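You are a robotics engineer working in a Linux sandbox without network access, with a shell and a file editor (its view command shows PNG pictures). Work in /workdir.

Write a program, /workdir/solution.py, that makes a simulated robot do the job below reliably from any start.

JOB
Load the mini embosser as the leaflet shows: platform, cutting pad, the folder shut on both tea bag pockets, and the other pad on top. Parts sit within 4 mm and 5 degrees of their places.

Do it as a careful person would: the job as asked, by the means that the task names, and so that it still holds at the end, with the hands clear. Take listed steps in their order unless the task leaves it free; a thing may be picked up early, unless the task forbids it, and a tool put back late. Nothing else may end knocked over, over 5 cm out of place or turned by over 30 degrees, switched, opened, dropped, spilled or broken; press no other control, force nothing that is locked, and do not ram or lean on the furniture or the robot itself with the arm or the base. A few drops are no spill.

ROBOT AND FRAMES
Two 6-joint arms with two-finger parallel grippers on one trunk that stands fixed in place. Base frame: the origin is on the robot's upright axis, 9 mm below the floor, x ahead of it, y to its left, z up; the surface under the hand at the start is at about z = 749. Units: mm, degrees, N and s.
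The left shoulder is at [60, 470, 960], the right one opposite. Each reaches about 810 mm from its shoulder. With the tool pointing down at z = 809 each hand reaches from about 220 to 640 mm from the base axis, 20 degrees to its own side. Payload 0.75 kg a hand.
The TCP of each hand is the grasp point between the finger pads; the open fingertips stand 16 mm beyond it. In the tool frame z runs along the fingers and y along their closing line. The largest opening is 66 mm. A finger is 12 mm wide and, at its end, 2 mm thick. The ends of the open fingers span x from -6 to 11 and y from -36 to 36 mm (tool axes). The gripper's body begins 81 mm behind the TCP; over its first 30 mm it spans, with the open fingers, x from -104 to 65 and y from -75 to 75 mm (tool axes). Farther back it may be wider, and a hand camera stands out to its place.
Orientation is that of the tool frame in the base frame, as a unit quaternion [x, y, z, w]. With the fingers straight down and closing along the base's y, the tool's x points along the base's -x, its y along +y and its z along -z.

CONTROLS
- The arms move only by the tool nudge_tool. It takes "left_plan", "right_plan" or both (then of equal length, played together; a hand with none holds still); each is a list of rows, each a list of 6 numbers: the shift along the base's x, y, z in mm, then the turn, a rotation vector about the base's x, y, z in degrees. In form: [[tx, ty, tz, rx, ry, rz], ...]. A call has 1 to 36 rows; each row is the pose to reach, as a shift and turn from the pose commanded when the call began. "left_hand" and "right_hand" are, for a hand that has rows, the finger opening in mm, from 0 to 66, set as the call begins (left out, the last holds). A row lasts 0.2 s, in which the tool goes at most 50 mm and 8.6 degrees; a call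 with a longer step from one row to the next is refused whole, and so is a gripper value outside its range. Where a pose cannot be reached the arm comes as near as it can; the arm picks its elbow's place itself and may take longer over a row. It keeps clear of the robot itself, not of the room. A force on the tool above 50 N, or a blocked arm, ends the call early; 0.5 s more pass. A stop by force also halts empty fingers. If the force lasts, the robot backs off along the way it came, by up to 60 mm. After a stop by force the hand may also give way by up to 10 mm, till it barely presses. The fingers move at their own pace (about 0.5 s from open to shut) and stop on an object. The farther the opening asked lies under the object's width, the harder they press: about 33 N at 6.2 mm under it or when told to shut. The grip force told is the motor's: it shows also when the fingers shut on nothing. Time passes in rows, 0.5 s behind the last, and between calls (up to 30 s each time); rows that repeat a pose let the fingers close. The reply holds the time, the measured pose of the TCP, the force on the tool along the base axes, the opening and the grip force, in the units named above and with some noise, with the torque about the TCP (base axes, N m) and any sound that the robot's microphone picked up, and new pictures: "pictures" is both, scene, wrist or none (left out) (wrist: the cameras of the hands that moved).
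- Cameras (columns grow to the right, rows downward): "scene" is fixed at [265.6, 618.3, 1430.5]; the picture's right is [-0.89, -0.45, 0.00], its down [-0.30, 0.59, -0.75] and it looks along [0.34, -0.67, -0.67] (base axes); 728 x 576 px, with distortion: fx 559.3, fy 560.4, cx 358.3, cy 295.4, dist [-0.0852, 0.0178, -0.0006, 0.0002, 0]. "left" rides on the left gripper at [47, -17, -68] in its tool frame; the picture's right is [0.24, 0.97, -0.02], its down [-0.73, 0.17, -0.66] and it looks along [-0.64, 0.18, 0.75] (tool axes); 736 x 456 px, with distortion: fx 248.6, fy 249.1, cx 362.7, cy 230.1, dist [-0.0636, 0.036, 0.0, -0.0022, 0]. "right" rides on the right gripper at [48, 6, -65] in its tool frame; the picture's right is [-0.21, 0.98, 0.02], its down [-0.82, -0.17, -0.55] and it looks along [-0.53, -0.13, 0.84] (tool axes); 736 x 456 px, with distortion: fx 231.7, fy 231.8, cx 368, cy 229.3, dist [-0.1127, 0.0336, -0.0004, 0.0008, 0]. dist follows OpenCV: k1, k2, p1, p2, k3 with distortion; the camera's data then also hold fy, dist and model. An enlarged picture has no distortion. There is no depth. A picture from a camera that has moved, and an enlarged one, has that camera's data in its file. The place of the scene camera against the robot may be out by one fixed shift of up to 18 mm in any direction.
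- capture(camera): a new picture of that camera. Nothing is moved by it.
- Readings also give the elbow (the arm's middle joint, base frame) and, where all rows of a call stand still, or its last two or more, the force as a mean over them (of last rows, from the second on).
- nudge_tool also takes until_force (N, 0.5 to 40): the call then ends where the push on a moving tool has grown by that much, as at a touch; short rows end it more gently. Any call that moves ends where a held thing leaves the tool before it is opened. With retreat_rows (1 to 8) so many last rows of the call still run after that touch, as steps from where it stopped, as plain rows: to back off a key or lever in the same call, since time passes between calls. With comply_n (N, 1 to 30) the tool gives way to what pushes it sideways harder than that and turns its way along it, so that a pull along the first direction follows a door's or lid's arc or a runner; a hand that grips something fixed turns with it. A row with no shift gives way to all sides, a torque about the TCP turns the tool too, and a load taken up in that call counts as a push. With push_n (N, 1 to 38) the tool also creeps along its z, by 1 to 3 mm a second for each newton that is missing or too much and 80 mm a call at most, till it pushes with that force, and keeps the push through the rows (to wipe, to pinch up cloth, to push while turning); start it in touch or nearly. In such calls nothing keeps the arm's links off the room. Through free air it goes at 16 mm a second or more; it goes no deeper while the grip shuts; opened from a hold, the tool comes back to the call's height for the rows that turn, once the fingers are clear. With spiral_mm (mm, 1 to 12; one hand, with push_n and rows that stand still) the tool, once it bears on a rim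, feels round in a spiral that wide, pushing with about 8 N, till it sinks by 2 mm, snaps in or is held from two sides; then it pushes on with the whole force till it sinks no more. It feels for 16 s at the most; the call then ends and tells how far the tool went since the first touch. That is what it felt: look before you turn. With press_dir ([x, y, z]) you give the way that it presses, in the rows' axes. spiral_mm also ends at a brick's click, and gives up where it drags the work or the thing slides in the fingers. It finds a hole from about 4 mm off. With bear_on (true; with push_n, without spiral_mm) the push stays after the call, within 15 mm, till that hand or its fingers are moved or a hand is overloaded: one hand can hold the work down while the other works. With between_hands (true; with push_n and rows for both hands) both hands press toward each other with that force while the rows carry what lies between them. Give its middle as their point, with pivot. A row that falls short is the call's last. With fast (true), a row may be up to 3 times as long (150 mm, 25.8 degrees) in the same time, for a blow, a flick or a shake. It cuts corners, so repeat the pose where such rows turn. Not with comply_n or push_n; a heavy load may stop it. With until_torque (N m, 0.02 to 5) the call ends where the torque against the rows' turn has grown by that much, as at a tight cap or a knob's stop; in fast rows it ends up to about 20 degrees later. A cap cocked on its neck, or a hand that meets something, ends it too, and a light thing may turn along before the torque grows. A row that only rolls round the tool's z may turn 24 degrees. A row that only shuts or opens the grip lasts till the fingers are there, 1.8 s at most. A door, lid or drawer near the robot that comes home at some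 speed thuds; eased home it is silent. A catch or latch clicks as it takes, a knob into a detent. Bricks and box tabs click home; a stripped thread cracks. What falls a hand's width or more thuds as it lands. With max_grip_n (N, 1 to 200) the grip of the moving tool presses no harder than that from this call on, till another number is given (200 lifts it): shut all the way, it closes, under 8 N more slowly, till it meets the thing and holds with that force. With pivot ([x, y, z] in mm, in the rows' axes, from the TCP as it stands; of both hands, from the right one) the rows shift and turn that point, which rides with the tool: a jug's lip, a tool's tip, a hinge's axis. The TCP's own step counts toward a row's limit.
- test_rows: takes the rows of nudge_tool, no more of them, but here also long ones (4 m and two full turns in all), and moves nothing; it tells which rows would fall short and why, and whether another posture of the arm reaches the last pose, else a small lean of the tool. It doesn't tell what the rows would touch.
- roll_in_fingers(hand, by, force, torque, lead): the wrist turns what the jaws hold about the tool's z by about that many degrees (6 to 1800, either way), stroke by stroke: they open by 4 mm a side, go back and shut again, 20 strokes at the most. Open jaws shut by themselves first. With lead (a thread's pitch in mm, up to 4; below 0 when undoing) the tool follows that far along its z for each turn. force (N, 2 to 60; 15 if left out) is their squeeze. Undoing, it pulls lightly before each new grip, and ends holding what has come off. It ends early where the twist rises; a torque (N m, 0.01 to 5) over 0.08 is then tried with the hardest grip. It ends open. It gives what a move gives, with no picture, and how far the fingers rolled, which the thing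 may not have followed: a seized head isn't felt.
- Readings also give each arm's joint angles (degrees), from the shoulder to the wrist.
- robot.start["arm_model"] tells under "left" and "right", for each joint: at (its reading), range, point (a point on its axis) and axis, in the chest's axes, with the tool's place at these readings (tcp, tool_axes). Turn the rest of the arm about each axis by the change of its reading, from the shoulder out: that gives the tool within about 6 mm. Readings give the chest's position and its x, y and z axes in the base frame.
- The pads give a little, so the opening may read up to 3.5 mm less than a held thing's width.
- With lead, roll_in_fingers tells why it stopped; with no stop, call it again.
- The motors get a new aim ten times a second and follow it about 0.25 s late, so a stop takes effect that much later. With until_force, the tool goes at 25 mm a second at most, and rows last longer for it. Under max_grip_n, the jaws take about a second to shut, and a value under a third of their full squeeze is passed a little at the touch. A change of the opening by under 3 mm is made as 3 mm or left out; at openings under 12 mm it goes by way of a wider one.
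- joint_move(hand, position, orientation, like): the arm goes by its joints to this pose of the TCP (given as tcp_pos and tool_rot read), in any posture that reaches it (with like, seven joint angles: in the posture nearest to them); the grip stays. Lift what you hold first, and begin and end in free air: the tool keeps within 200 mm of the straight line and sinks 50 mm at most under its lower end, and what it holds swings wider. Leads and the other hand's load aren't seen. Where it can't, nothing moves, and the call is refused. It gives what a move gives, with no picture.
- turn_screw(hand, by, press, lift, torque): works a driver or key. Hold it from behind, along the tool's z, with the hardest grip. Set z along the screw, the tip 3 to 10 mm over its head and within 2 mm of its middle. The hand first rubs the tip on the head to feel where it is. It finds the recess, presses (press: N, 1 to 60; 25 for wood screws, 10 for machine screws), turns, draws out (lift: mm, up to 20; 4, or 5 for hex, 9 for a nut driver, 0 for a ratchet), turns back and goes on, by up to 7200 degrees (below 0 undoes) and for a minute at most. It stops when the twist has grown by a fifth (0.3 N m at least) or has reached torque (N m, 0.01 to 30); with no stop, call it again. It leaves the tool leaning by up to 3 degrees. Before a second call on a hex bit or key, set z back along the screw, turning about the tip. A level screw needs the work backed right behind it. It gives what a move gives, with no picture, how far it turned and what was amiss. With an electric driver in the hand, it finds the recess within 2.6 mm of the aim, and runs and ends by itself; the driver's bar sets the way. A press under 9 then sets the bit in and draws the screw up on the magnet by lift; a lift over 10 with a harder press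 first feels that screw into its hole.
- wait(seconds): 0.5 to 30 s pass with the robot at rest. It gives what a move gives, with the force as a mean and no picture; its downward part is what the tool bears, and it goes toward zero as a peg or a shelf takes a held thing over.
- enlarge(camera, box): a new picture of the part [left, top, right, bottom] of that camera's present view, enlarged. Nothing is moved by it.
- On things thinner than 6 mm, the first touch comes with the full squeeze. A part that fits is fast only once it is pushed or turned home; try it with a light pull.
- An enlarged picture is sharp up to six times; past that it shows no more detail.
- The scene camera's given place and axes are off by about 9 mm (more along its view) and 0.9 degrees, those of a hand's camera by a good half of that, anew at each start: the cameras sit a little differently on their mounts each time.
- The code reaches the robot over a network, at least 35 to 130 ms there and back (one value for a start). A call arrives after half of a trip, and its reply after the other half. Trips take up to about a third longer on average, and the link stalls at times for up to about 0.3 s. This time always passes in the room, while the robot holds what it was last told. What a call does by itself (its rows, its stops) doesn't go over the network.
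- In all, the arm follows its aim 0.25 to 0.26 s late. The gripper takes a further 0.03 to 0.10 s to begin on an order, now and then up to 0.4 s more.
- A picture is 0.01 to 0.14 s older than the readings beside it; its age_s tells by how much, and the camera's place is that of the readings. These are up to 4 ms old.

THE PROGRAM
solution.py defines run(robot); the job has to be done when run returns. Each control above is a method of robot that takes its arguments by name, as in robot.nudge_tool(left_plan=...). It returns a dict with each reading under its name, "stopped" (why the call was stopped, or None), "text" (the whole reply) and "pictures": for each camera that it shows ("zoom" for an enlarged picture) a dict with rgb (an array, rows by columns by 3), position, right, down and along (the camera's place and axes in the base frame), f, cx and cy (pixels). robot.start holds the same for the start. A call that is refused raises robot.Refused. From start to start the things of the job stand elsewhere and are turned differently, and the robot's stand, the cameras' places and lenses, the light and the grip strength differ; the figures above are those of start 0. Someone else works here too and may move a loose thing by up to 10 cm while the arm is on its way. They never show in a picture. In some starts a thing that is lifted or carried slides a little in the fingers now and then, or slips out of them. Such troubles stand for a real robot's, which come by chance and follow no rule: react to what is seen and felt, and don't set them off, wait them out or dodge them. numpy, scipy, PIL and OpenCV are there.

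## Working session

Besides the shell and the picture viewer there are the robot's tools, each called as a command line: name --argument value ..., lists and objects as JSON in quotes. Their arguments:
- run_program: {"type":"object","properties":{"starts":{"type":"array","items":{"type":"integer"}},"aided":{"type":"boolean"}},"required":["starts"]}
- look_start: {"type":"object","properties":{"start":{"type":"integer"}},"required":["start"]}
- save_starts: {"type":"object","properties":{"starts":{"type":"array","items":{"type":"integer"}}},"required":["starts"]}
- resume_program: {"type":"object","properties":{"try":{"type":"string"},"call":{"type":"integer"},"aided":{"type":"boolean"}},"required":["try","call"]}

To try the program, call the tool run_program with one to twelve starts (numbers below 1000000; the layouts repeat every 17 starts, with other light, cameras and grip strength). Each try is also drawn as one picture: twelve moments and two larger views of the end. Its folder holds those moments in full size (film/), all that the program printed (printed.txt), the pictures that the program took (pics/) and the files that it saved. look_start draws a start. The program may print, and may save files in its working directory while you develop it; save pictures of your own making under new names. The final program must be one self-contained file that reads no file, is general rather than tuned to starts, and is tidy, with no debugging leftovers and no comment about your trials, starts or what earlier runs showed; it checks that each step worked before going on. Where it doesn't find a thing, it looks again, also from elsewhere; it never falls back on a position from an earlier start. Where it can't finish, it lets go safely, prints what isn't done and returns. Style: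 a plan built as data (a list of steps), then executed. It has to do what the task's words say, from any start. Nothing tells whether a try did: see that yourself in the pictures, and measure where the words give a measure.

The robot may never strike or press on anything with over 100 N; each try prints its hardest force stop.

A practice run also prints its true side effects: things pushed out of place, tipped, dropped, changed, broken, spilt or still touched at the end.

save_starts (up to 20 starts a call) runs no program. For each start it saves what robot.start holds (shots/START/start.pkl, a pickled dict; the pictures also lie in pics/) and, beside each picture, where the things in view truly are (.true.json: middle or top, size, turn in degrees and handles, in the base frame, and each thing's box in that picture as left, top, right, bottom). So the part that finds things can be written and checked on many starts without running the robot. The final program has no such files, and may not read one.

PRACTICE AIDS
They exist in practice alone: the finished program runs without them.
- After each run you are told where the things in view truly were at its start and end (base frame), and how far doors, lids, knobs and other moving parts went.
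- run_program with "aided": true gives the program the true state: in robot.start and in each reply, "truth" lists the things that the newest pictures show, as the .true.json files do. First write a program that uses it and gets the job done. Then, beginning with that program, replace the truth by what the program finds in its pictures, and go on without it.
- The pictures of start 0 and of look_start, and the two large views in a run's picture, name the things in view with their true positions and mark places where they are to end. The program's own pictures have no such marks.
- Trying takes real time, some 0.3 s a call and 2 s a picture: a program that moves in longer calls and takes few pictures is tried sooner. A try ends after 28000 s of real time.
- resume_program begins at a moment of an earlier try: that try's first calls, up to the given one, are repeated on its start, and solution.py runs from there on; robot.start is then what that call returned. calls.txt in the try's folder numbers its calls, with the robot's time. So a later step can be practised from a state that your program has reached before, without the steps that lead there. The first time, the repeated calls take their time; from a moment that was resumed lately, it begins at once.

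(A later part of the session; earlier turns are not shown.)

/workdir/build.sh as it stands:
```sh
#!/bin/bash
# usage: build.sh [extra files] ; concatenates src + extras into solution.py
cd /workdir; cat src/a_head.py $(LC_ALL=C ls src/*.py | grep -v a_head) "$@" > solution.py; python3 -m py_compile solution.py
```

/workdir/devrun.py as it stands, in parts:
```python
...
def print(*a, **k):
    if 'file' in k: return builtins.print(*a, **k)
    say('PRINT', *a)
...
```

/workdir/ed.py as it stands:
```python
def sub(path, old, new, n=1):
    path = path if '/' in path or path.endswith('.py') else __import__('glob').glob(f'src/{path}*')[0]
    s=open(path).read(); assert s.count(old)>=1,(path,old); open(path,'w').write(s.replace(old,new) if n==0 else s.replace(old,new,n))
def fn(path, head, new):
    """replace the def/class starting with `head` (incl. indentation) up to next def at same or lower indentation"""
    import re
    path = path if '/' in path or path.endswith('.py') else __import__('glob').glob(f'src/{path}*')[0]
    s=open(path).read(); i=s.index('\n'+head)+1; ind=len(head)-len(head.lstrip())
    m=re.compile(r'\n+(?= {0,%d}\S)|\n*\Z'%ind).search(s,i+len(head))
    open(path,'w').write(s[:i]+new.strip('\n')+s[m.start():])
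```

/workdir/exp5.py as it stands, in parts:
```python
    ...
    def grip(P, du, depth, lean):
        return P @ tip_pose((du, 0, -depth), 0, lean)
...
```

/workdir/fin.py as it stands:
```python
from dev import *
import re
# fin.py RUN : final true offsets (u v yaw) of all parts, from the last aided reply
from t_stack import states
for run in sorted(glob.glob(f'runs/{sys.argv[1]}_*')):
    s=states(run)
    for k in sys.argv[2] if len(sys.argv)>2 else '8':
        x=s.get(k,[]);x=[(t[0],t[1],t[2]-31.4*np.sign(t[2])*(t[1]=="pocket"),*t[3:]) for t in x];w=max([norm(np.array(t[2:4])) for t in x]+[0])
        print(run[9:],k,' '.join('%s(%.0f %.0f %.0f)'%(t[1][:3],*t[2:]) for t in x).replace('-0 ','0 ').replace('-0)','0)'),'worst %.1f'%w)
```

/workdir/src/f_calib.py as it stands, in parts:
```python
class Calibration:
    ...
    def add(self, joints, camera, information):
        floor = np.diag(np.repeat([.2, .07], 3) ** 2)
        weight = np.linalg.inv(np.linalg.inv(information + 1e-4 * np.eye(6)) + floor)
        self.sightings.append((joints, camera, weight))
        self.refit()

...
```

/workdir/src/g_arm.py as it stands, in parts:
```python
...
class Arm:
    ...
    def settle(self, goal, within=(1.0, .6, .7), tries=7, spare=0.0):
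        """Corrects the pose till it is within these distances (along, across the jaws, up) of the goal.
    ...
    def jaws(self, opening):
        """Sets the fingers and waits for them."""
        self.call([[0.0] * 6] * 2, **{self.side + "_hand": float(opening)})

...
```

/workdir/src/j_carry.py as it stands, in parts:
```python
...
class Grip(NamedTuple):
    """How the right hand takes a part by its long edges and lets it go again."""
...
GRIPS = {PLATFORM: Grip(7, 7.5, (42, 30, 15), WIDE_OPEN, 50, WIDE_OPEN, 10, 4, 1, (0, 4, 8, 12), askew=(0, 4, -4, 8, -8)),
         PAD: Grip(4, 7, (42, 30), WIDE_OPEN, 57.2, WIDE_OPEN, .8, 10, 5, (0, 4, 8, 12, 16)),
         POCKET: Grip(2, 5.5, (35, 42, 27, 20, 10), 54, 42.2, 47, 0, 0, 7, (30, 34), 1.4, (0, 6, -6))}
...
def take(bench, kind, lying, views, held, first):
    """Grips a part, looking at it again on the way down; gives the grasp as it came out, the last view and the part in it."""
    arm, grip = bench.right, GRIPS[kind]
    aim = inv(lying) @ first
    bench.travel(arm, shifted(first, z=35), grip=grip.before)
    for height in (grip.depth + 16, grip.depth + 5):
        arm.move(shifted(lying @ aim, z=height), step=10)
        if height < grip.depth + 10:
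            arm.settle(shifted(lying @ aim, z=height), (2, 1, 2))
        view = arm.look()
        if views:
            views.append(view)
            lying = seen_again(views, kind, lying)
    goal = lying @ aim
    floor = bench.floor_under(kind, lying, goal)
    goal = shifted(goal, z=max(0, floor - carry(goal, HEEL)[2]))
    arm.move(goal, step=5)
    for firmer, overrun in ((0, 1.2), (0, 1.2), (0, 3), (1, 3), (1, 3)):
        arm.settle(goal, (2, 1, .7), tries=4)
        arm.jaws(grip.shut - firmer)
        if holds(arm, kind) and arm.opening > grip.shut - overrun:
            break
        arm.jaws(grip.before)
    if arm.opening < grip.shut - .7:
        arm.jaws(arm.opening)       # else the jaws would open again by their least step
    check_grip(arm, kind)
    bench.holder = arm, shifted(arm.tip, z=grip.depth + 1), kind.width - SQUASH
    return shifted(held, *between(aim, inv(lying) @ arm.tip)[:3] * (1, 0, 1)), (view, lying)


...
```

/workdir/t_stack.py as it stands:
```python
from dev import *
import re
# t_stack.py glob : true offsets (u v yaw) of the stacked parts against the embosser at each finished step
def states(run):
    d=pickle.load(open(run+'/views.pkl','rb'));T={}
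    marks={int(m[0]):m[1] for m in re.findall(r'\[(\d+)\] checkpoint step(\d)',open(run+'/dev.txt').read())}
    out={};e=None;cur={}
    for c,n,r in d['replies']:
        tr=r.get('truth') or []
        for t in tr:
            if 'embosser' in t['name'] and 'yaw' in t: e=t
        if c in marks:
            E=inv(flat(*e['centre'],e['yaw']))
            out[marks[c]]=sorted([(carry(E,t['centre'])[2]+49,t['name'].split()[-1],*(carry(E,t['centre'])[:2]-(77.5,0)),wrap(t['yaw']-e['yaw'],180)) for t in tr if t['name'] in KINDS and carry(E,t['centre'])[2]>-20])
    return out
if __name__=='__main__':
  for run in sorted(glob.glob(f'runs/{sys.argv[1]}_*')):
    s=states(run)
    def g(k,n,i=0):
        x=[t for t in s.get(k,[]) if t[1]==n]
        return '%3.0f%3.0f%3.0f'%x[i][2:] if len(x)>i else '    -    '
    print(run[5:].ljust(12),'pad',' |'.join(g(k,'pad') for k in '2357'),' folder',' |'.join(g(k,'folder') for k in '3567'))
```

```bash
cd /workdir && python3 - <<'E'
import glob,json,collections
S=collections.defaultdict(set)
for f in glob.glob('shots/*/pics/*.true.json')+glob.glob('shots/*/*.true.json'):
    d=json.load(open(f))
    for t in (d if isinstance(d,list) else d.get('things',[])):
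        S[t['name']].add(tuple(t.get('size',[])))
for k,v in S.items(): print(k,len(v),list(v)[:4])
E
ls shots | tr '\n' ' '; cat lg.sh; cat runs/049_start10/dev.txt runs/049_start21/dev.txt | cut -c1-110; sed -n 1,60p src/h_parts.py
```

```text
mini platform 1 [(146.0, 58.0, 14.0)]
mini cutting pad 1 [(146.0, 58.0, 3.0)]
mini embossing folder 1 [(132.0, 56.0, 2.0)]
small tea bag pocket 1 [(58.0, 44.0, 1.0)]
mini crank 1 [()]
mini folder flap 1 [()]
mini embosser 1 [(275.0, 101.0, 98.0)]
mini roller 1 [()]
grey project board 1 [(660.0, 320.0, 24.0)]
leaflet 1 [(420.0, 193.0, 265.0)]
0 1 10 101 11 12 13 14 15 16 17 18 19 2 2002 3 30003 4 400004 5 555555 6 7 8 9 987654 #!/bin/bash
# lg.sh RUN [from-pattern]
for d in runs/$1_start*; do echo "== ${d#runs/}"; sed -n "/${2:-.}/,\$p" $d/dev.txt | grep -v "checkpoint\|cpu" | grep -v "${3:-zzzz}" | sed 's/  */ /g; s/\. / /g; s/\.\]/]/g; s/\[ /[/g; s/ \]/]/g; s/\.0 / /g; s/ t0//g; s/cutting //g; s/ end .*//; s/TRUE/T/g' | cut -c1-140; done
[19] 57.2 7 t0 58.0/2.2/8 58.0/2.2/3 58.0/2.0/3 58.0/2.0/5
[26] !! stopped in row 7 (right hand): the held thing left the tool; the commanded pose is now the measured on
[26] 56.2 7 t0 57.4/3.5/9 FAIL
[36] 57.2 10 t0 58.0/2.1/10 58.0/2.4/6 58.0/2.9/5 58.0/2.1/8
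[47] 57.2 7 t0 58.0/1.7/7 58.0/2.3/3 58.0/1.7/3 58.0/2.2/5
[55] !! stopped in row 2 (right hand): the held thing left the tool; the commanded pose is now the measured on
[56] 56.2 7 t0 56.0/0.0/5 56.0/0.1/-18 FAIL
[65] 57.2 10 t0 58.0/2.1/9 58.0/2.5/5 58.0/2.4/4 58.0/1.9/8
[73] 57.2 7 t0 58.0/2.0/7 56.8/0.0/-24 FAIL
[82] 56.2 7 t0 57.4/3.3/8 57.4/2.9/7 57.7/3.2/2 57.1/2.5/7
[91] 57.2 10 t1 58.0/1.7/10 58.0/1.9/5 58.0/1.5/4 58.0/2.0/9
[101] 57.2 7 t0 58.0/2.2/8 58.0/1.4/4 58.0/2.9/3 58.0/2.1/7
[111] 56.2 7 t0 56.0/0.1/6 56.0/0.1/-22 FAIL
[120] 57.2 10 t0 58.0/2.2/10 58.0/1.9/6 58.0/2.0/4 58.0/1.6/9
[131] 57.2 7 t0 58.0/1.9/8 58.0/1.9/3 58.0/2.0/3 58.0/2.0/5
[141] 56.2 7 t0 57.4/3.8/8 57.1/3.2/8 57.4/2.6/8 57.4/2.7/8
[149] 57.2 10 t0 58.0/1.8/10 58.0/2.1/5 57.1/0.0/-52 FAIL
[160] 57.2 7 t3 58.5/3.1/7 58.0/1.9/-1 57.1/0.1/-52 FAIL
[170] 56.2 7 t4 56.0/0.1/5 56.0/0.0/-21 FAIL
[180] 57.2 10 t4 58.0/1.8/10 58.0/1.5/1 58.0/1.7/1 57.7/1.1/9
[182] cpu 4.885799539
[20] 57.2 7 t0 58.0/3.1/5 58.0/2.7/2 58.0/3.0/-1 58.0/3.0/3
[30] 56.2 7 t0 56.8/2.2/10 56.8/2.7/9 56.8/2.6/10 56.8/2.2/9
[39] 57.2 10 t0 55.6/2.2/12 55.6/1.7/11 55.6/2.4/10 55.6/2.3/10
[46] 57.2 7 t0 58.1/0.5/6 58.0/0.0/-22 FAIL
[53] !! stopped in row 2 (right hand): the held thing left the tool; the commanded pose is now the measured on
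[54] 56.2 7 t0 56.1/0.7/6 55.9/0.1/-20 FAIL
[65] 57.2 10 t0 57.6/2.3/10 58.0/3.4/6 58.0/2.5/7 58.0/2.7/9
[73] !! stopped in row 16 (right hand): the held thing left the tool; the commanded pose is now the measured o
[73] 57.2 7 t0 57.6/2.9/5 58.0/3.2/2 FAIL
[80] !! stopped in row 5 (right hand): the held thing left the tool; the commanded pose is now the measured on
[80] 56.2 7 t0 56.6/2.6/6 FAIL
[92] 57.2 10 t0 58.0/2.6/4 58.0/2.7/1 58.0/2.8/1 57.5/1.5/6
[99] 57.2 7 t0 58.0/0.3/6 58.0/0.1/-22 FAIL
[109] !! stopped in row 2 (right hand): the held thing left the tool; the commanded pose is now the measured o
[110] 56.2 7 t0 56.1/0.3/5 55.9/0.0/-22 FAIL
[122] 57.2 10 t0 57.8/2.0/9 58.0/3.0/6 58.0/2.6/6 58.0/2.7/8
[131] 57.2 7 t0 57.8/2.8/6 58.0/3.3/2 58.0/3.1/3 58.0/3.3/5
[143] 56.2 7 t0 56.6/2.2/7 56.8/2.7/6 56.8/2.5/6 56.6/2.0/7
[151] 57.2 10 t0 58.3/0.0/10 58.5/0.0/-19 FAIL
[163] 57.2 7 t0 57.8/3.0/5 58.0/2.7/2 58.0/2.7/1 57.8/2.6/5
[170] 56.2 7 t0 55.9/0.1/5 55.8/0.2/-24 FAIL
[179] 57.2 10 t0 57.6/3.4/9 58.0/2.9/6 58.0/3.4/5 58.0/3.1/10
[181] cpu 4.6706618

# ---------------------------------------------------------------- finding the parts

class Kind(NamedTuple):
    """A flat part. Its pose is that of the middle of its top, with x along its length."""
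    name: str
    length: float
    width: float
    thickness: float
    corner: float       # how much of each edge is lost to its corners
    shade: tuple        # the range of its brightness, as the log of a multiple of the board's
    opacity: float = 1.0
    sense: int = 0      # 1 if it is always brighter than what lies round it
    green: bool = False
    bends: bool = False


PLATFORM = Kind("platform", 146, 58, 13.5, 3, (.15, 3))
PAD = Kind("cutting pad", 146, 58, 3, 7, (0, .5), .45, bends=True)
FOLDER = Kind("folder", 132, 57.4, 2, 2, (.45, 3), .9, sense=1)
FLAP = Kind("flap", 132, 56, 2, 2, (0, 3), .4)
POCKET = Kind("pocket", 58, 44, 1, 2, (-1, 3), green=True, bends=True)
HINGE = (0.0, 27.8, 1.0)


def flap_pose(folder, angle):
    """The flap's inner face when it stands open by that angle."""
    return folder @ pose(HINGE, rot((180 - angle, 0, 0))) @ pose((0, 28.5, -1))


def outline(kind, frame, eye, bow=0.0):
    """Probes round a part as seen from the eye: its far, near, right and left edge."""
    eye, probes = carry(inv(frame), eye), []
    half = np.array([kind.length, kind.width, 0]) / 2
    for out in np.array([(0, 1, 0), (0, -1, 0), (1, 0, 0), (-1, 0, 0)]):
        along = np.abs(out[[1, 0, 2]]) * half
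        edge = stroke(out * half - along, out * half + along, out, 3.5, kind.corner)
        if (eye - out * half) @ out > 0:
            edge[::1 if kind.thickness < 5 else 2, :, 2] -= kind.thickness
        edge[..., 2] -= kind.bends * bow * np.abs(edge[..., 0] / half[0]) ** 1.6
        probes.append(edge)
    return [carry(frame, edge) for edge in probes]


def fit_part(views, kind, frame, doubt, reaches=(7, 4, 3), edges=3, bow=0.0, faint=0):
    """A part's pose fitted to at least so many of its edges, and how well they bear it out, from 0 to 1.

    The doubt is that of its shift and turn in its own axes, and of its bow. So many faint edges do not count.
    """
    def probes(step, view):
        return np.vstack(outline(kind, frame @ moved(np.eye(4), step[:6]), view.frame[:3, 3], bow + step[6]))

    step, _, met, seen = fit_edges(views, probes, np.zeros(7), np.maximum(doubt, .01), reaches, kind.sense)
    ends = np.cumsum([len(edge) for edge in outline(kind, frame, frame[:3, 3])])[:-1]
    shares = sorted(hits.sum() / tries.sum() for hits, tries in zip(np.split(met, ends), np.split(seen, ends))
                    if tries.sum() > 5)[faint:]
    return frame @ moved(np.eye(4), step[:6]), (shares[0] + np.mean(shares)) / 2 if len(shares) >= edges else 0.0


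class Chart:
```

```bash
cd /workdir && python3 - <<'E'
from ed import *
sub('j_carry','PAD: Grip(4, 7, (42, 30)','PAD: Grip(4, 9.5, (42, 30)')
sub('j_carry','''    for firmer, overrun in ((0, 1.2), (0, 1.2), (0, 3), (1, 3), (1, 3)):
        arm.settle(goal, (2, 1, .7), tries=4)
        arm.jaws(grip.shut - firmer)''','''    for overrun in (1.2, 1.2, 3, 3, 3):
        arm.settle(goal, (2, 1, .7), tries=4)
        arm.jaws(grip.shut)''')
E
./build.sh devlog.py devrun.py; sed -n 60,310p src/h_parts.py
```

```text
class Chart:
    """Several views laid together on a level plane: edge directions, and colours against the board's."""

    CELL = 2.0

    def __init__(self, views, middle, half):
        self.corner = np.array([middle[0] - half[0], middle[1] - half[1], middle[2]])
        total = count = 0
        for view in views:
            fine, valid = view.from_above(pose(middle), *half, self.CELL / 2)
            plain = cv2.morphologyEx(np.log(fine + 12), cv2.MORPH_OPEN, np.ones((4, 4), np.uint8), anchor=(1, 1))
            plain = cv2.GaussianBlur(np.roll(plain, (1, 1), (0, 1)), (0, 0), 1.3)[::2, ::2]
            valid = cv2.erode(valid.astype(np.uint8), np.ones((9, 9), np.uint8))[::2, ::2, None]
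            down, right = np.gradient(plain, axis=(0, 1))
            twice = ((right + 1j * down) ** 2).mean(2)
            twice /= np.abs(twice) + .022 ** 2
            total = total + np.dstack([twice.real, twice.imag, plain - view.ground()]) * valid
            count = count + valid.astype(np.float32)
        mean = (total / np.maximum(count, 1)).astype(np.float32)
        self.edges, self.colour, self.valid = mean[..., :2], mean[..., 2:], count[..., 0] > 0

    def matches(self, kind):
        """Where the colour is the part's."""
        shade = self.colour.mean(2)
        green = self.colour[..., 1] - self.colour[..., 0] > .25
        return (shade > kind.shade[0]) & (shade < kind.shade[1]) & (green == kind.green)

    def candidates(self, kind, count):
        """The likeliest level poses of a part."""
        size = int(np.hypot(kind.length, kind.width) / 2 / self.CELL) + 2
        grid = lattice(size * self.CELL, size * self.CELL, self.CELL)[..., :2]
        colour = np.where(self.valid, self.matches(kind), .5).astype(np.float32)
        yaws, scores = np.arange(-90, 90, 3), []
        for yaw in yaws:
            x, y = np.moveaxis(np.abs(grid @ rot((0, 0, yaw))[:2, :2]) - (kind.length / 2, kind.width / 2), 2, 0)
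            facing = self.edges @ rot((0, 0, 2 * yaw))[:2, 0].astype(np.float32)
            terms = [(np.where(self.valid, np.maximum(sign * facing, 0) ** 2, .2).astype(np.float32),
                      np.exp(-.5 * (across / 1.3) ** 2) * (along < -kind.corner))
                     for sign, across, along in ((1, x, y), (-1, y, x))] + [(colour, (x < -2) & (y < -2))]
            scores.append(np.prod([cv2.filter2D(image, -1, (mask / mask.sum()).astype(np.float32))
                                   for image, mask in terms], 0))
        best, turn = np.max(scores, 0) * self.valid, np.argmax(scores, 0)
        for _ in range(count):
            row, col = np.unravel_index(best.argmax(), best.shape)
            yield flat(*(self.corner + np.array([col, row, 0]) * self.CELL), yaws[turn[row, col]])
            cv2.circle(best, (int(col), int(row)), int(.3 * kind.width / self.CELL), 0, -1)


def surface(views, frame, half_x, half_y):
    """A patch's brightness against the board's, its greenness, and how much print it bears."""
    found = []
    for view in views:
        colours, valid = view.from_above(frame, half_x, half_y, .8)
        if valid.mean() > .6:
            colours = np.log(colours + 12) - view.ground()
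            grey = cv2.blur(colours.mean(2), (2, 2))
            ink = cv2.morphologyEx(grey, cv2.MORPH_BLACKHAT, np.ones((1, 9), np.uint8))
            found.append((np.median(grey[valid]), np.median((colours[..., 1] - colours[..., 0])[valid]),
                          np.percentile(ink[valid], 70)))
    return np.median(found, 0) if found else np.full(3, np.nan)


def end_contrast(views, kind, frame):
    """By how much a part is brighter or greener than what lies beyond the less distinct of its ends."""
    steps = []
    for way in (frame, frame @ flat(0, 0, 0, 180)):
        inner, outer = (surface(views, way @ pose((kind.length / 2 + side, 0, 0)), 3, kind.width / 2 - 8) for side in (-5, 5))
        steps.append((inner - outer)[:2].max())
    return np.nan_to_num(steps, nan=1.0).min()


def flap_contrast(views, folder, angle):
    """How plainly the flap's free edges show where they would be at that angle, from 0 to 1."""
    steps = [0.0]
    for view in views:
        far, _, right, left = outline(FLAP, flap_pose(folder, angle), view.frame[:3, 3])
        slopes, _, _, seen = edge_profiles(view, np.vstack([far, right, left]), 3)
        steps += list(np.minimum(norm(slopes.sum(1) / 4)[seen] / .25, 1))
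    return float(np.mean(steps))


def identify(views, kind, frame):
    """The pose turned the right way round if what lies there looks like that part, or None.

    The platform's title and the folder's flap are on the +y side, a pocket's notch is at its +x end.
    """
    shade, green, _ = surface(views, frame, kind.length / 2 - 4, kind.width / 2 - 4)
    if not kind.shade[0] < shade < kind.shade[1] or (green > .25) != kind.green:
        return None
    ways = sorted((frame, frame @ flat(0, 0, 0, 180)), key=lambda way: abs(yaw_of(way)))
    if kind is POCKET:
        signs = [-surface(views, way @ pose((22, 0, 0)), 4, 14)[1] for way in ways]
        return ways[np.argmax(signs)] if np.ptp(signs) > .15 else None
    titles = [surface(views, way @ pose((0, 15.5, 0)), 54, 4)[2] for way in ways]
    if (np.ptp(titles) > .07) != (kind is PLATFORM):
        return None
    if kind is FOLDER:
        flaps = [flap_contrast(views, way, 180) for way in ways]
        return ways[np.argmax(flaps)] if np.ptp(flaps) > .15 else None
    return ways[np.argmax(titles)] if kind is PLATFORM else ways[0]


def confirm(views, kind, guess):
    """The pose of a part that lies about there, level or tipped, with its edges' score; or None."""
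    edges = 3 if len(views) > 1 else 4
    frame, score = fit_part(views, kind, guess, (4, 4, 5, 0, 0, 4, 1), (9, 5, 3), edges)
    if score < .75:
        for tip in ((0, 0, 0), (22, 0, 0), (-22, 0, 0), (0, 14, 0), (0, -14, 0)):
            other, better = fit_part(views, kind, guess @ pose((0, 0, norm(tip) / 2), rot(tip)),
                                     (8, 8, 8, 8, 8, 5, 1), (14, 9, 5, 3), edges)
            if better > score + .12:
                frame, score = other, better - .1
    score *= min(end_contrast(views, kind, frame) / .15, 1)
    frame = identify(views, kind, frame) if score > .6 and frame[2, 3] > kind.thickness - 5 else None
    return None if frame is None else (frame, score)


def search(views, kind, middle, half, count=3):
    """The poses of all parts of a kind that show in a region, the surest first."""
    found = filter(None, (confirm(views, kind, guess) for guess in Chart(views, middle, half).candidates(kind, count)))
    frames = []
    for frame, _ in sorted(found, key=lambda pair: -pair[1]):
        if all(norm(frame[:2, 3] - other[:2, 3]) > .6 * kind.width for other in frames):
            frames.append(frame)
    return frames


def beyond(kind, points):
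    """How far points of a part's frame lie outside it."""
    return (np.abs(points[..., :2]) - (kind.length / 2, kind.width / 2)).max(-1)


def best_match(image, grid, weights):
    """The shift and turn at which weights(points) gather most from an image over the grid, and how much."""
    best = (np.eye(4), 0.0)
    for yaw in np.arange(-15, 15.1, .75):
        score = cv2.filter2D(image.astype(np.float32), -1, weights(grid @ rot((0, 0, yaw))).astype(np.float32),
                             borderType=cv2.BORDER_CONSTANT)
        if score.max() > best[1]:
            best = (flat(*grid.reshape(-1, 3)[score.argmax()], yaw), float(score.max()))
    return best


def new_layer(before, after, kind, place):
    """The pose of a pale layer that was laid near its place between two views from one spot, or None."""
    half, cell = (kind.length / 2 + 30, kind.width / 2 + 24), .5
    (old, was_seen), (new, is_seen) = (view.from_above(place, *half, cell, ()) for view in (before, after))
    old, new = (cv2.GaussianBlur(image, (0, 0), 1.2) for image in (old, new))
    valid = cv2.erode((was_seen & is_seen).astype(np.uint8), np.ones((7, 7), np.uint8)).astype(bool)
    grid = lattice(*half, cell)
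    core = valid & (beyond(kind, grid) < -8)
    if core.sum() < 1000:
        return None
    old *= np.median(((new + 12) / (old + 12))[valid & (beyond(kind, grid) > 8)], 0)
    veiled = old * (1 - kind.opacity)
    veiled += np.median((new - veiled)[core], 0)
    bare, covered = (norm(np.log((new + 12) / np.maximum(model + 12, 1))) / np.sqrt(3) for model in (old, veiled))

    def weights(points):
        mask = np.clip(.5 - beyond(kind, points) / cell, 0, 1)
        return mask / mask.sum()

    step, score = best_match((bare - covered) / (bare + covered + .04) * valid, grid, weights)
    return place @ step if score > .12 else None


def change(before, after, plane, half_x, half_y):
    """How much the colours differ over a good part of a patch between two views from one spot."""
    (old, was_seen), (new, is_seen) = (view.from_above(plane, half_x, half_y, .8) for view in (before, after))
    step = np.abs(np.log((new + 12) / (old + 12)) - after.ground() + before.ground()).mean(2) * (was_seen & is_seen)
    return float(np.percentile(cv2.morphologyEx(step, cv2.MORPH_OPEN, np.ones((3, 3), np.uint8)), 80))


def greenness(view, plane, half, cell):
    colours, valid = view.from_above(plane, *half, cell, ())
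    return cv2.GaussianBlur(np.log((colours[..., 1] + 12) / (colours[..., 0] + 12)), (0, 0), 1.2), valid


def against_rim(outside, cell, inner, rim):
    """Weights that set a shape against its rim, from how far each point lies outside it and which points count."""
    inner, rim = np.clip(.5 - outside / cell, 0, 1) * inner, np.clip(.5 + outside / cell, 0, 1) * rim
    return inner / inner.sum() - rim / rim.sum()


def see_bed(view, guess):
    """How the embosser stands against its plan, from the lip of its green cover and from its rails; or None.

    The guess stays unless the view plainly shows otherwise. The lip's far end does not count: the flap may veil it.
    """
    half, cell, lip, end = (45, 85), .5, pose(COVER_LIP), BED_ENDS[1]
    green, valid = greenness(view, guess @ lip, half, cell)

    def weights(points):
        front, side = points[..., 0], -points[..., 1] - RAIL_OUTER
        along, corner = (abs(front) < 4) & (abs(side + 30) < 30), (abs(side) < 8) & (abs(front + 3) < 2.5)
        return (2 * against_rim(front, cell, along, along) + against_rim(side, cell, corner, corner)) / 3

    step, score = best_match((green - np.median(green)).clip(0, .25) * valid, lattice(*half, cell), weights)
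    if score < .14:
        return None
    rails = [stroke((-35, BED_V + side * RAIL_OUTER, RAIL_TOP), (end, BED_V + side * RAIL_OUTER, RAIL_TOP), (0, side, 0))
             for side in (-1, 1)]

    def bed(shift):
        return guess @ lip @ flat(step[0, 3], shift[0], 0, shift[1]) @ inv(lip)

    starts = [(0, 0)] * bool(abs(step[1, 3]) < 4) + [(step[1, 3], yaw_of(step) + turn) for turn in (0, -2, 2)]
    for start in starts:
        shift, _, met, _ = fit_edges([view], lambda shift, _: carry(bed(shift), np.vstack(rails)), start, (2, 1.5),
                                     (6, 4, 3), 1, .15)
        miss = between(*(frame @ pose((STACK_U, BED_V, 0)) for frame in (guess, bed(shift))))[[0, 1, 5]] * (.6, 1, 1)
        if met[:len(rails[0])].mean() > .7:
            return bed(shift) if norm(miss) > 1.7 else guess
    return guess @ lip @ step @ inv(lip) if norm(step[:2, 3]) > 6 else guess


def veiled_pockets(view, place, pockets):
    """How pockets that lay round a place have since been shifted together, and how green they still show."""
    half, cell = (100, 56), .5
    grid, (green, valid) = lattice(*half, cell), greenness(view, place, half, cell)
    low, high = np.percentile(green[beyond(FOLDER, grid) < 0], (20, 80))

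    def weights(points):
        near = [carry(inv(pocket) @ place, points) for pocket in pockets]
        outside = np.min([beyond(POCKET, own) for own in near], 0)
        notched = np.any([(own[..., 0] > 8) & (beyond(POCKET, own) < 0) for own in near], 0)
        return against_rim(outside, cell, ~notched, outside < 4)

    step, score = best_match((green.clip(low, high) - low) * valid, grid, weights)
    return place @ step @ inv(place), score


def pattern(view, frame, half_x, half_y):
    """The fine pattern on a patch, at two points to the millimetre."""
    colours, valid = view.from_above(frame, half_x, half_y, .5, ())
    colours = np.log(colours + 12)
    return (cv2.GaussianBlur(colours, (0, 0), 2) - cv2.GaussianBlur(colours, (0, 0), 8)) * valid[..., None]


def slid_by(kind, before, was, after, guess):
    """How far along its length a printed part lies from a guess, by its pattern in an earlier view; or None."""
    half = kind.width / 2 - 7
    scores = cv2.matchTemplate(pattern(after, guess, 36, half + 3), pattern(before, was, 22, half), cv2.TM_CCORR_NORMED)
    return scores.max(0).argmax() / 2 - 14 if scores.max() > .55 else None
```

run_program --starts '[10,27,26,28,29,30]' --aided true

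```text
start 10: the program ran to its end; ended at 575 s after 225 calls; force stops 0; side effects: none; picture: runs/050_start10/film.png
truly, at the start (base frame, mm): mini platform middle [619.0, -230.0, 758.0], turned 84.0 degrees; mini cutting pad middle [526.0, -232.0, 763.0], turned -86.0 degrees; mini embossing folder middle [374.0, 210.0, 765.0], turned 86.0 degrees; small tea bag pocket middle [389.0, 52.0, 762.0], turned -80.0 degrees; small tea bag pocket middle [398.0, -62.0, 762.0], turned -88.0 degrees; mini cutting pad middle [423.0, -241.0, 763.0], turned -84.0 degrees; mini folder flap middle [317.0, 215.0, 765.0], turned to 180.0 degrees (shut 0.0, open 180.0); mini crank middle [551.0, 83.0, 818.0], turned to -0.0 degrees (shut 0.0, open 360.0); mini embosser middle [574.0, 55.0, 800.0], turned -85.0 degrees; mini roller middle [572.0, 78.0, 771.0], turned to -0.0 degrees (shut 0.0, open 360.0); grey project board middle [505.0, -13.0, 751.0], turned -85.0 degrees
truly, at the end (base frame, mm): mini platform middle [580.0, -22.0, 788.0], turned -85.0 degrees; mini cutting pad middle [583.0, -22.0, 796.0], turned -86.0 degrees; mini embossing folder middle [580.0, -22.0, 799.0], turned -80.0 degrees; small tea bag pocket middle [389.0, 52.0, 762.0], turned -80.0 degrees; small tea bag pocket middle [398.0, -62.0, 762.0], turned -88.0 degrees; mini cutting pad middle [423.0, -241.0, 763.0], turned -84.0 degrees; mini folder flap middle [604.0, -18.0, 829.0], turned to 77.5 degrees (shut 0.0, open 180.0); grey project board middle [505.0, -13.0, 751.0], turned -85.0 degrees; mini crank middle [551.0, 83.0, 818.0], turned to -0.4 degrees (shut 0.0, open 360.0); mini embosser middle [574.0, 55.0, 800.0], turned -85.0 degrees; leaflet middle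 [787.0, 131.0, 872.0], turned -90.0 degrees
truly, parts that move: mini folder flap turns from 0 (shut) to 180 (open) degrees: 180 at the start, 73.6 to 180 on the way, 77.5 at the end; mini crank turns from 0 (shut) to 360 (open) degrees: -0 at the start, -0.4 to -0 on the way, -0.4 at the end; mini roller turns from 0 (shut) to 360 (open) degrees: -0 at the start, -0.4 to -0 on the way, -0.4 at the end

start 27: the program ran to its end; ended at 777 s after 346 calls; force stops 0; side effects: none; picture: runs/050_start27/film.png
truly, at the start (base frame, mm): mini platform middle [619.0, -230.0, 758.0], turned 84.0 degrees; mini cutting pad middle [526.0, -232.0, 763.0], turned -86.0 degrees; mini embossing folder middle [374.0, 210.0, 765.0], turned 86.0 degrees; small tea bag pocket middle [389.0, 52.0, 762.0], turned -80.0 degrees; small tea bag pocket middle [398.0, -62.0, 762.0], turned -88.0 degrees; mini cutting pad middle [423.0, -241.0, 763.0], turned -84.0 degrees; mini folder flap middle [317.0, 215.0, 765.0], turned to 180.0 degrees (shut 0.0, open 180.0); mini crank middle [551.0, 83.0, 818.0], turned to -0.0 degrees (shut 0.0, open 360.0); mini embosser middle [574.0, 55.0, 800.0], turned -85.0 degrees; mini roller middle [572.0, 78.0, 771.0], turned to -0.0 degrees (shut 0.0, open 360.0); grey project board middle [505.0, -13.0, 751.0], turned -85.0 degrees
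truly, at the end (base frame, mm): mini platform middle [581.0, -22.0, 788.0], turned -86.0 degrees; mini cutting pad middle [577.0, -22.0, 796.0], turned -85.0 degrees; mini embossing folder middle [577.0, -20.0, 799.0], turned -90.0 degrees; small tea bag pocket middle [644.0, 17.0, 752.0], turned -87.0 degrees; small tea bag pocket middle [650.0, -46.0, 752.0], turned -78.0 degrees; mini cutting pad middle [586.0, -21.0, 805.0], turned -85.0 degrees; mini folder flap middle [577.0, -20.0, 803.0], turned to -0.0 degrees (shut 0.0, open 180.0); grey project board middle [505.0, -13.0, 751.0], turned -85.0 degrees; mini crank middle [551.0, 83.0, 818.0], turned to -0.5 degrees (shut 0.0, open 360.0); mini embosser middle [575.0, 55.0, 800.0], turned -85.0 degrees; mini roller middle [573.0, 78.0, 771.0], turned to -0.5 degrees (shut 0.0, open 360.0); leaflet middle [787.0, 131.0, 872.0], turned -90.0 degrees
truly, parts that move: mini folder flap turns from 0 (shut) to 180 (open) degrees: 180 at the start, -0 to 180 on the way, -0 at the end; mini crank turns from 0 (shut) to 360 (open) degrees: -0 at the start, -0.5 to -0 on the way, -0.5 at the end; mini roller turns from 0 (shut) to 360 (open) degrees: -0 at the start, -0.5 to -0 on the way, -0.5 at the end

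start 26: the program ran to its end; ended at 475 s after 214 calls; force stops 0; side effects: none; picture: runs/050_start26/film.png
truly, at the start (base frame, mm): mini platform middle [518.0, -455.0, 760.0], turned -59.0 degrees; mini cutting pad middle [405.0, -338.0, 765.0], turned -97.0 degrees; mini embossing folder middle [333.0, 125.0, 767.0], turned -99.0 degrees; small tea bag pocket middle [323.0, -33.0, 764.0], turned -91.0 degrees; small tea bag pocket middle [312.0, -147.0, 764.0], turned -99.0 degrees; mini cutting pad middle [303.0, -327.0, 765.0], turned -95.0 degrees; mini crank middle [488.0, -33.0, 820.0], turned to -0.0 degrees (shut 0.0, open 360.0); mini folder flap middle [389.0, 116.0, 767.0], turned to 180.0 degrees (shut 0.0, open 180.0); mini embosser middle [506.0, -64.0, 803.0], turned -96.0 degrees; mini roller middle [508.0, -42.0, 773.0], turned to -0.0 degrees (shut 0.0, open 360.0); grey project board middle [425.0, -119.0, 754.0], turned -96.0 degrees; leaflet middle [732.0, -68.0, 874.0], turned -88.0 degrees
truly, at the end (base frame, mm): mini platform middle [498.0, -141.0, 790.0], turned -96.0 degrees; mini cutting pad middle [497.0, -141.0, 799.0], turned -96.0 degrees; mini embossing folder middle [498.0, -141.0, 801.0], turned -96.0 degrees; small tea bag pocket middle [503.0, -111.0, 803.0], turned -95.0 degrees; small tea bag pocket middle [495.0, -172.0, 803.0], turned -95.0 degrees; mini cutting pad middle [498.0, -139.0, 807.0], turned -96.0 degrees; mini folder flap middle [498.0, -141.0, 805.0], turned to -0.0 degrees (shut 0.0, open 180.0); grey project board middle [425.0, -119.0, 754.0], turned -96.0 degrees; mini crank middle [488.0, -33.0, 820.0], turned to -0.1 degrees (shut 0.0, open 360.0); mini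 embosser middle [506.0, -64.0, 803.0], turned -96.0 degrees; mini roller middle [508.0, -42.0, 773.0], turned to -0.1 degrees (shut 0.0, open 360.0)
truly, parts that move: mini crank turns from 0 (shut) to 360 (open) degrees: -0 at the start, -0.1 to -0 on the way, -0.1 at the end; mini folder flap turns from 0 (shut) to 180 (open) degrees: 180 at the start, -0 to 180 on the way, -0 at the end; mini roller turns from 0 (shut) to 360 (open) degrees: -0 at the start, -0.1 to -0 on the way, -0.1 at the end

start 28: the program ran to its end; ended at 477 s after 207 calls; force stops 0; side effects: none; picture: runs/050_start28/film.png
truly, at the start (base frame, mm): mini platform middle [534.0, -356.0, 752.0], turned 89.0 degrees; mini cutting pad middle [450.0, -351.0, 757.0], turned -94.0 degrees; mini embossing folder middle [359.0, 108.0, 759.0], turned 96.0 degrees; small tea bag pocket middle [354.0, -50.0, 756.0], turned -88.0 degrees; small tea bag pocket middle [347.0, -165.0, 756.0], turned -96.0 degrees; mini cutting pad middle [347.0, -345.0, 757.0], turned -92.0 degrees; mini folder flap middle [303.0, 102.0, 759.0], turned to 180.0 degrees (shut 0.0, open 180.0); mini crank middle [519.0, -42.0, 812.0], turned to -0.0 degrees (shut 0.0, open 360.0); mini embosser middle [538.0, -73.0, 794.0], turned -93.0 degrees; mini roller middle [539.0, -50.0, 765.0], turned to -0.0 degrees (shut 0.0, open 360.0); grey project board middle [460.0, -131.0, 745.0], turned -93.0 degrees; leaflet middle [762.0, -123.0, 866.0], turned -101.0 degrees
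truly, at the end (base frame, mm): mini platform middle [534.0, -150.0, 782.0], turned -94.0 degrees; mini cutting pad middle [534.0, -151.0, 790.0], turned -93.0 degrees; mini embossing folder middle [533.0, -151.0, 793.0], turned -93.0 degrees; small tea bag pocket middle [536.0, -119.0, 795.0], turned -92.0 degrees; small tea bag pocket middle [534.0, -182.0, 795.0], turned -95.0 degrees; mini cutting pad middle [535.0, -150.0, 799.0], turned -93.0 degrees; mini folder flap middle [533.0, -151.0, 797.0], turned to -0.0 degrees (shut 0.0, open 180.0); grey project board middle [459.0, -131.0, 745.0], turned -93.0 degrees; mini crank middle [519.0, -43.0, 812.0], turned to -0.1 degrees (shut 0.0, open 360.0); mini embosser middle [538.0, -73.0, 794.0], turned -93.0 degrees; mini roller middle [539.0, -51.0, 765.0], turned to -0.1 degrees (shut 0.0, open 360.0); leaflet middle [762.0, -123.0, 866.0], turned -101.0 degrees
truly, parts that move: mini folder flap turns from 0 (shut) to 180 (open) degrees: 180 at the start, -0 to 180 on the way, -0 at the end; mini crank turns from 0 (shut) to 360 (open) degrees: -0 at the start, -0.1 to -0 on the way, -0.1 at the end; mini roller turns from 0 (shut) to 360 (open) degrees: -0 at the start, -0.1 to -0 on the way, -0.1 at the end

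start 29: the program ran to its end; ended at 476 s after 216 calls; force stops 0; side effects: none; picture: runs/050_start29/film.png
truly, at the start (base frame, mm): mini platform middle [595.0, -225.0, 763.0], turned 81.0 degrees; mini cutting pad middle [506.0, -286.0, 768.0], turned -86.0 degrees; mini embossing folder middle [349.0, 158.0, 769.0], turned -85.0 degrees; small tea bag pocket middle [368.0, -1.0, 767.0], turned -80.0 degrees; small tea bag pocket middle [378.0, -116.0, 767.0], turned -88.0 degrees; mini cutting pad middle [403.0, -294.0, 768.0], turned -84.0 degrees; mini folder flap middle [405.0, 162.0, 769.0], turned to 180.0 degrees (shut 0.0, open 180.0); mini crank middle [530.0, 29.0, 822.0], turned to -0.0 degrees (shut 0.0, open 360.0); mini embosser middle [554.0, 2.0, 805.0], turned -85.0 degrees; grey project board middle [484.0, -67.0, 756.0], turned -85.0 degrees
truly, at the end (base frame, mm): mini platform middle [560.0, -75.0, 793.0], turned -85.0 degrees; mini cutting pad middle [561.0, -74.0, 801.0], turned -85.0 degrees; mini embossing folder middle [560.0, -75.0, 804.0], turned -86.0 degrees; small tea bag pocket middle [559.0, -44.0, 806.0], turned -82.0 degrees; small tea bag pocket middle [562.0, -107.0, 806.0], turned -86.0 degrees; mini cutting pad middle [561.0, -76.0, 810.0], turned -85.0 degrees; mini folder flap middle [560.0, -75.0, 807.0], turned to -0.0 degrees (shut 0.0, open 180.0); grey project board middle [484.0, -67.0, 756.0], turned -85.0 degrees; mini crank middle [530.0, 29.0, 822.0], turned to -0.1 degrees (shut 0.0, open 360.0); mini embosser middle [554.0, 2.0, 805.0], turned -85.0 degrees; leaflet middle [787.0, -2.0, 877.0], turned -80.0 degrees
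truly, parts that move: mini folder flap turns from 0 (shut) to 180 (open) degrees: 180 at the start, -0 to 180 on the way, -0 at the end; mini crank turns from 0 (shut) to 360 (open) degrees: -0 at the start, -0.1 to -0 on the way, -0.1 at the end; mini roller turns from 0 (shut) to 360 (open) degrees: -0 at the start, -0.1 to -0 on the way, -0.1 at the end

start 30: the program ran to its end; ended at 497 s after 222 calls; force stops 0; side effects: none; picture: runs/050_start30/film.png
truly, at the start (base frame, mm): mini platform middle [576.0, -267.0, 762.0], turned 83.0 degrees; mini cutting pad middle [485.0, -269.0, 767.0], turned -94.0 degrees; mini embossing folder middle [390.0, 195.0, 769.0], turned -102.0 degrees; small tea bag pocket middle [390.0, 32.0, 766.0], turned -88.0 degrees; small tea bag pocket middle [383.0, -83.0, 766.0], turned -96.0 degrees; mini cutting pad middle [382.0, -263.0, 767.0], turned -92.0 degrees; mini folder flap middle [446.0, 183.0, 769.0], turned to 180.0 degrees (shut 0.0, open 180.0); mini crank middle [554.0, 39.0, 822.0], turned to -0.0 degrees (shut 0.0, open 360.0); grey project board middle [495.0, -49.0, 755.0], turned -93.0 degrees; mini embosser middle [573.0, 9.0, 804.0], turned -93.0 degrees; mini roller middle [575.0, 31.0, 775.0], turned to -0.0 degrees (shut 0.0, open 360.0)
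truly, at the end (base frame, mm): mini platform middle [569.0, -69.0, 792.0], turned -93.0 degrees; mini cutting pad middle [569.0, -68.0, 800.0], turned -94.0 degrees; mini embossing folder middle [568.0, -69.0, 803.0], turned -93.0 degrees; small tea bag pocket middle [572.0, -39.0, 805.0], turned -92.0 degrees; small tea bag pocket middle [569.0, -100.0, 805.0], turned -92.0 degrees; mini cutting pad middle [569.0, -66.0, 809.0], turned -93.0 degrees; mini folder flap middle [568.0, -69.0, 807.0], turned to -0.0 degrees (shut 0.0, open 180.0); grey project board middle [495.0, -49.0, 755.0], turned -93.0 degrees; mini crank middle [554.0, 39.0, 822.0], turned to -0.2 degrees (shut 0.0, open 360.0); mini embosser middle [573.0, 9.0, 804.0], turned -93.0 degrees; leaflet middle [771.0, -26.0, 876.0], turned -96.0 degrees
truly, parts that move: mini folder flap turns from 0 (shut) to 180 (open) degrees: 180 at the start, -0 to 180 on the way, -0 at the end; mini crank turns from 0 (shut) to 360 (open) degrees: -0 at the start, -0.2 to -0 on the way, -0.2 at the end; mini roller turns from 0 (shut) to 360 (open) degrees: -0 at the start, -0.2 to -0 on the way, -0.2 at the end
```

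```bash
cd /workdir && python3 fin.py 050 8; for s in 10 27; do echo == $s; sed 's/  */ /g; s/\. / /g; s/TRUE/T/g' runs/050_start$s/dev.txt | grep -v "hand \[\|checkpoint" | cut -c1-170; done
```

```text
start10 8  worst 0.0
start26 8 pla(0 0 0) pad(0 -1 0) fol(0 0 0) poc(1 2 1) poc(0 0 1) pad(-2 0 0) worst 2.2
start27 8 pla(0 -1 -1) pad(-1 -5 0) fol(-3 -5 -5) pad(-1 4 0) worst 5.2
start28 8 pla(0 0 -1) pad(1 0 0) fol(1 -1 0) poc(0 0 1) poc(0 2 -2) pad(0 1 0) worst 1.7
start29 8 pla(0 -1 0) pad(-1 0 0) fol(0 -1 -1) poc(0 1 3) poc(0 -2 -1) pad(1 0 0) worst 1.6
start30 8 pla(1 0 0) pad(0 0 -1) fol(1 -1 0) poc(2 2 1) poc(0 2 1) pad(-2 0 0) worst 2.4
== 10
[30] slid
[38] slid
[51] took platform [187.3 89.9 13.9] 169.6 t0 T[188 89 7.] 169.0 t0 open 58.2 17.1 held [-5.96 0 -7.78]
[77] took platform [254.6 78.8 13.3] 0.1 t0 T[256 78 7.] 0.0 t0 open 57.4 20.8 held [ 3.56 0 -3.15]
[90] CHECK platform [14.7 73.7 43.7] 0.0 t0 T[16 74 37.] 0.0 t0 
[100] took cutting pad [217.9 -8.1 12.2] -10.5 t0 T[218 -7 12.] -11.0 t0 open 58.0 1.9 held [ 0.14 0 -5.98]
[115] CHECK cutting pad [14 77.5 46.7] 0.8 t0 T[16 76 45.] 0.0 t0 
[127] pinch left 1.1 T[-237 -169 68.] t 180.0
[127] scooped [-234.1 -112.7 14.2] 170.8 t0 -> [-222.8 -112.8 79.8] 171.8 t25 T[-225 -115 80.] 172.0 t25 
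[129] pinch left 1.1 T[-48 -80 89.] t 180.0
[135] pinch right 1.1 [-54.9 -79.9 92.1] -91.1 t80 T[-48 -79 89.] t 179.3
[143] pinch right 1.1 [-40.1 -70 101.1] -0.1 t45 T[-44 -65 106.] t 180.0
[152] measured [ 4.4 -3.4 -0 -0 0 0.1] [-44.5 -68.2 104.3] -0.2 t45 T[-44 -66 106.] t 180.0
[154] pinch right 1.1 [28.4 9 97.6] 0.2 t106 T[ 25 7 101.] t 170.3
[161] pinch right 1.1 [19.4 97.7 77.9] -0.0 t106 T[15 96 82.] t 73.8
[165] CHECK folder [18 84.1 48.7] 7.5 t0 T[19 83 48.] 8.0 t0 T[ 16 105 78.] t 76.3 
[171] slid
[173] CHECK folder [16.5 81.1 48.7] 7.5 t0 T[17 80 48.] 7.0 t0 T[ 14 102 78.] t 76.2 
[179] slid
[181] CHECK folder [15 78.1 48.7] 7.5 t0 T[16 77 48.] 6.0 t0 T[ 13 100 78.] t 76.8 
[186] slid
[188] CHECK folder [13.5 76.6 48.7] 7.5 t0 T[15 76 48.] 6.0 t0 T[12 99 78.] t 77.6 
[196] slid
[198] CHECK folder [14.5 76.6 48.7] 7.5 t0 T[15 75 48.] 6.0 t0 T[13 99 78.] t 77.6 
[204] slid
[206] CHECK folder [13.5 76.6 48.7] 6.7 t0 T[14 76 48.] 5.0 t0 T[12 99 78.] t 77.6 
[212] slid
[214] CHECK folder [14.5 75.6 48.7] 6.7 t0 T[16 75 48.] 5.0 t0 T[13 99 78.] t 77.5 
[222] slid
[224] CHECK folder [15 74.1 48.7] 6.0 t0 T[16 74 48.] 5.0 t0 T[14 98 78.] t 77.5 
[224] PRINT Stopped, as it did not work in several attempts Not done: the open folder on the pad; the inner pocket in the folder; the outer pocket in the folder; the fold
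[225] cpu 45.691973773
== 27
[35] took platform [225.6 96 13.4] 169.3 t0 T[225 95 7.] 169.0 t0 open 57.7 32.9 held [-4.67 0 -7.66]
[61] took platform [252.7 80 13.1] 0.1 t0 T[253 79 7.] 0.0 t0 open 56.9 32.8 held [ 2.4 0 -2.6]
[76] CHECK platform [14.2 75.5 43.7] 0.3 t0 T[16 75 37.] 0.0 t0 
[85] took cutting pad [212.1 -13.6 12.5] -15.6 t0 T[213 -15 12.] -16.0 t1 open 57.7 2.5 held [-0.53 0 -5.17]
[95] CHECK cutting pad [13 75.5 46.7] 0.8 t0 T[15 75 45.] 0.0 t0 
[105] pinch left 1.2 T[-236 -168 70.] t 180.0
[105] scooped [-234.1 -112.7 15.1] 170.8 t0 -> [-224.1 -115.6 80.7] 172.5 t25 T[-225 -114 81.] 173.0 t24 
[108] pinch left 1.2 T[-54 -80 90.] t 180.0
[114] pinch right 1.2 [-54.7 -80.5 89.7] -88.3 t80 T[-55 -80 89.] t 180.0
[122] pinch right 1.2 [-40.8 -70.1 100.2] -0.2 t45 T[-42 -71 101.] t 180.0
[131] measured [ 1.8 -0.2 -0 -0 -0 -0.6] [-42.5 -70.9 100.8] 0.2 t45 T[-42 -71 101.] t 180.0
[133] pinch right 1.2 [ 23.4 8.6 101 ] 0.2 t106 T[ 23 8 101.] t 175.8
[139] pinch right 1.2 [16.9 98.5 82.4] -0.0 t106 T[16 98 83.] t 78.9
[143] CHECK folder [17 82.1 48.7] 5.2 t0 T[18 81 48.] 5.0 t0 T[ 15 106 78.] t 78.9 
[149] slid
[151] CHECK folder [14.5 78.6 48.7] 3.0 t0 T[16 78 48.] 3.0 t0 T[ 14 102 78.] t 78.8 
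[160] took pocket [ -75 -109.7 9.2] 4.9 t0 T[ -78 -108 15.] 5.0 t0 open 42.1 0.5 held [-3.96 0 -1.2 ]
[175] CHECK pocket [-18.5 76.7 49.6] 3.9 t0 T[-18 76 50.] 4.0 t0 T[ 14 103 78.] t 81.3 
[190] took pocket [ -6.9 -115.1 4.1] 14.6 t11 T[ -6 -115 9.] 15.0 t12 open 42.5 1.8 held [-1.64 0 -1.82]
[191] !! stopped in row 4 (right hand): the held thing left the tool; the commanded pose is now the measured one []
[191] PRINT the outer pocket in the folder: the right arm was stopped: stopped in row 4 (right hand): the held thing left the tool; the commanded pose is now the measured
[201] CHECK pocket None T[-18 76 50.] 4.0 t0 T[ 14 103 78.] t 81.3 
[212] took pocket [ -5.1 -117.8 3.8] 15.3 t10 T[ -8 -120 11.] 15.0 t11 open 41.7 0.7 held [-2.82 0 -2.79]
[223] CHECK pocket [44.1 78.6 49.6] 3.4 t0 T[45 77 50.] 3.0 t0 T[ 14 103 78.] t 81.3 
[228] slid
[230] CHECK pocket [46 78.2 49.7] 1.6 t0 T[47 77 50.] 1.0 t0 T[ 14 103 78.] t 81.3 
[237] !! None ['heard: thud']
[240] CHECK flap [15.9 80.8 52.7] 5.2 t0 T[18 86 52.] t -0.0 
[247] slid
[249] CHECK flap [14.6 76.7 52.7] 3.0 t0 T[17 81 52.] t -0.0 
[259] took cutting pad [220.2 -99.9 12.2] 0.9 t0 T[219 -99 11.] 0.0 t0 open 57.7 2.7 held [-0.6 0 -6.17]
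[270] CHECK cutting pad [13.5 75.5 55.7] 0.0 t0 T[15 75 54.] 0.0 t0 
[283] CHECK cutting pad [13.5 73 55.7] -9.0 t0 T[14 72 54.] -10.0 t0 T[13 70 48.] -5.0 t0 
[290] slid
[292] CHECK cutting pad [14 73.5 55.7] -6.7 t0 T[15 74 54.] -7.0 t0 T[13 70 48.] -5.0 t0 
[299] slid
[301] CHECK cutting pad [13.5 73 55.7] -6.0 t0 T[15 74 54.] -6.0 t0 T[13 70 48.] -5.0 t0 
[307] slid
[309] CHECK cutting pad [13 73.5 55.7] -6.0 t0 T[15 76 54.] -5.0 t0 T[13 70 48.] -5.0 t0 
[316] slid
[318] CHECK cutting pad [13.5 73 55.7] -5.2 t0 T[15 78 54.] -4.0 t0 T[13 70 48.] -5.0 t0 
[326] slid
[328] CHECK cutting pad [14.5 73.5 55.7] -5.2 t0 T[16 79 54.] -2.0 t0 T[13 71 48.] -5.0 t0 
[334] slid
[336] CHECK cutting pad [14.5 73.5 55.7] -5.2 t0 T[16 80 54.] -1.0 t0 T[13 71 48.] -5.0 t0 
[343] slid
[345] CHECK cutting pad [14 73 55.7] -5.2 t0 T[15 80 54.] 0.0 t0 T[13 71 48.] -5.0 t0 
[346] cpu 58.381959758
```

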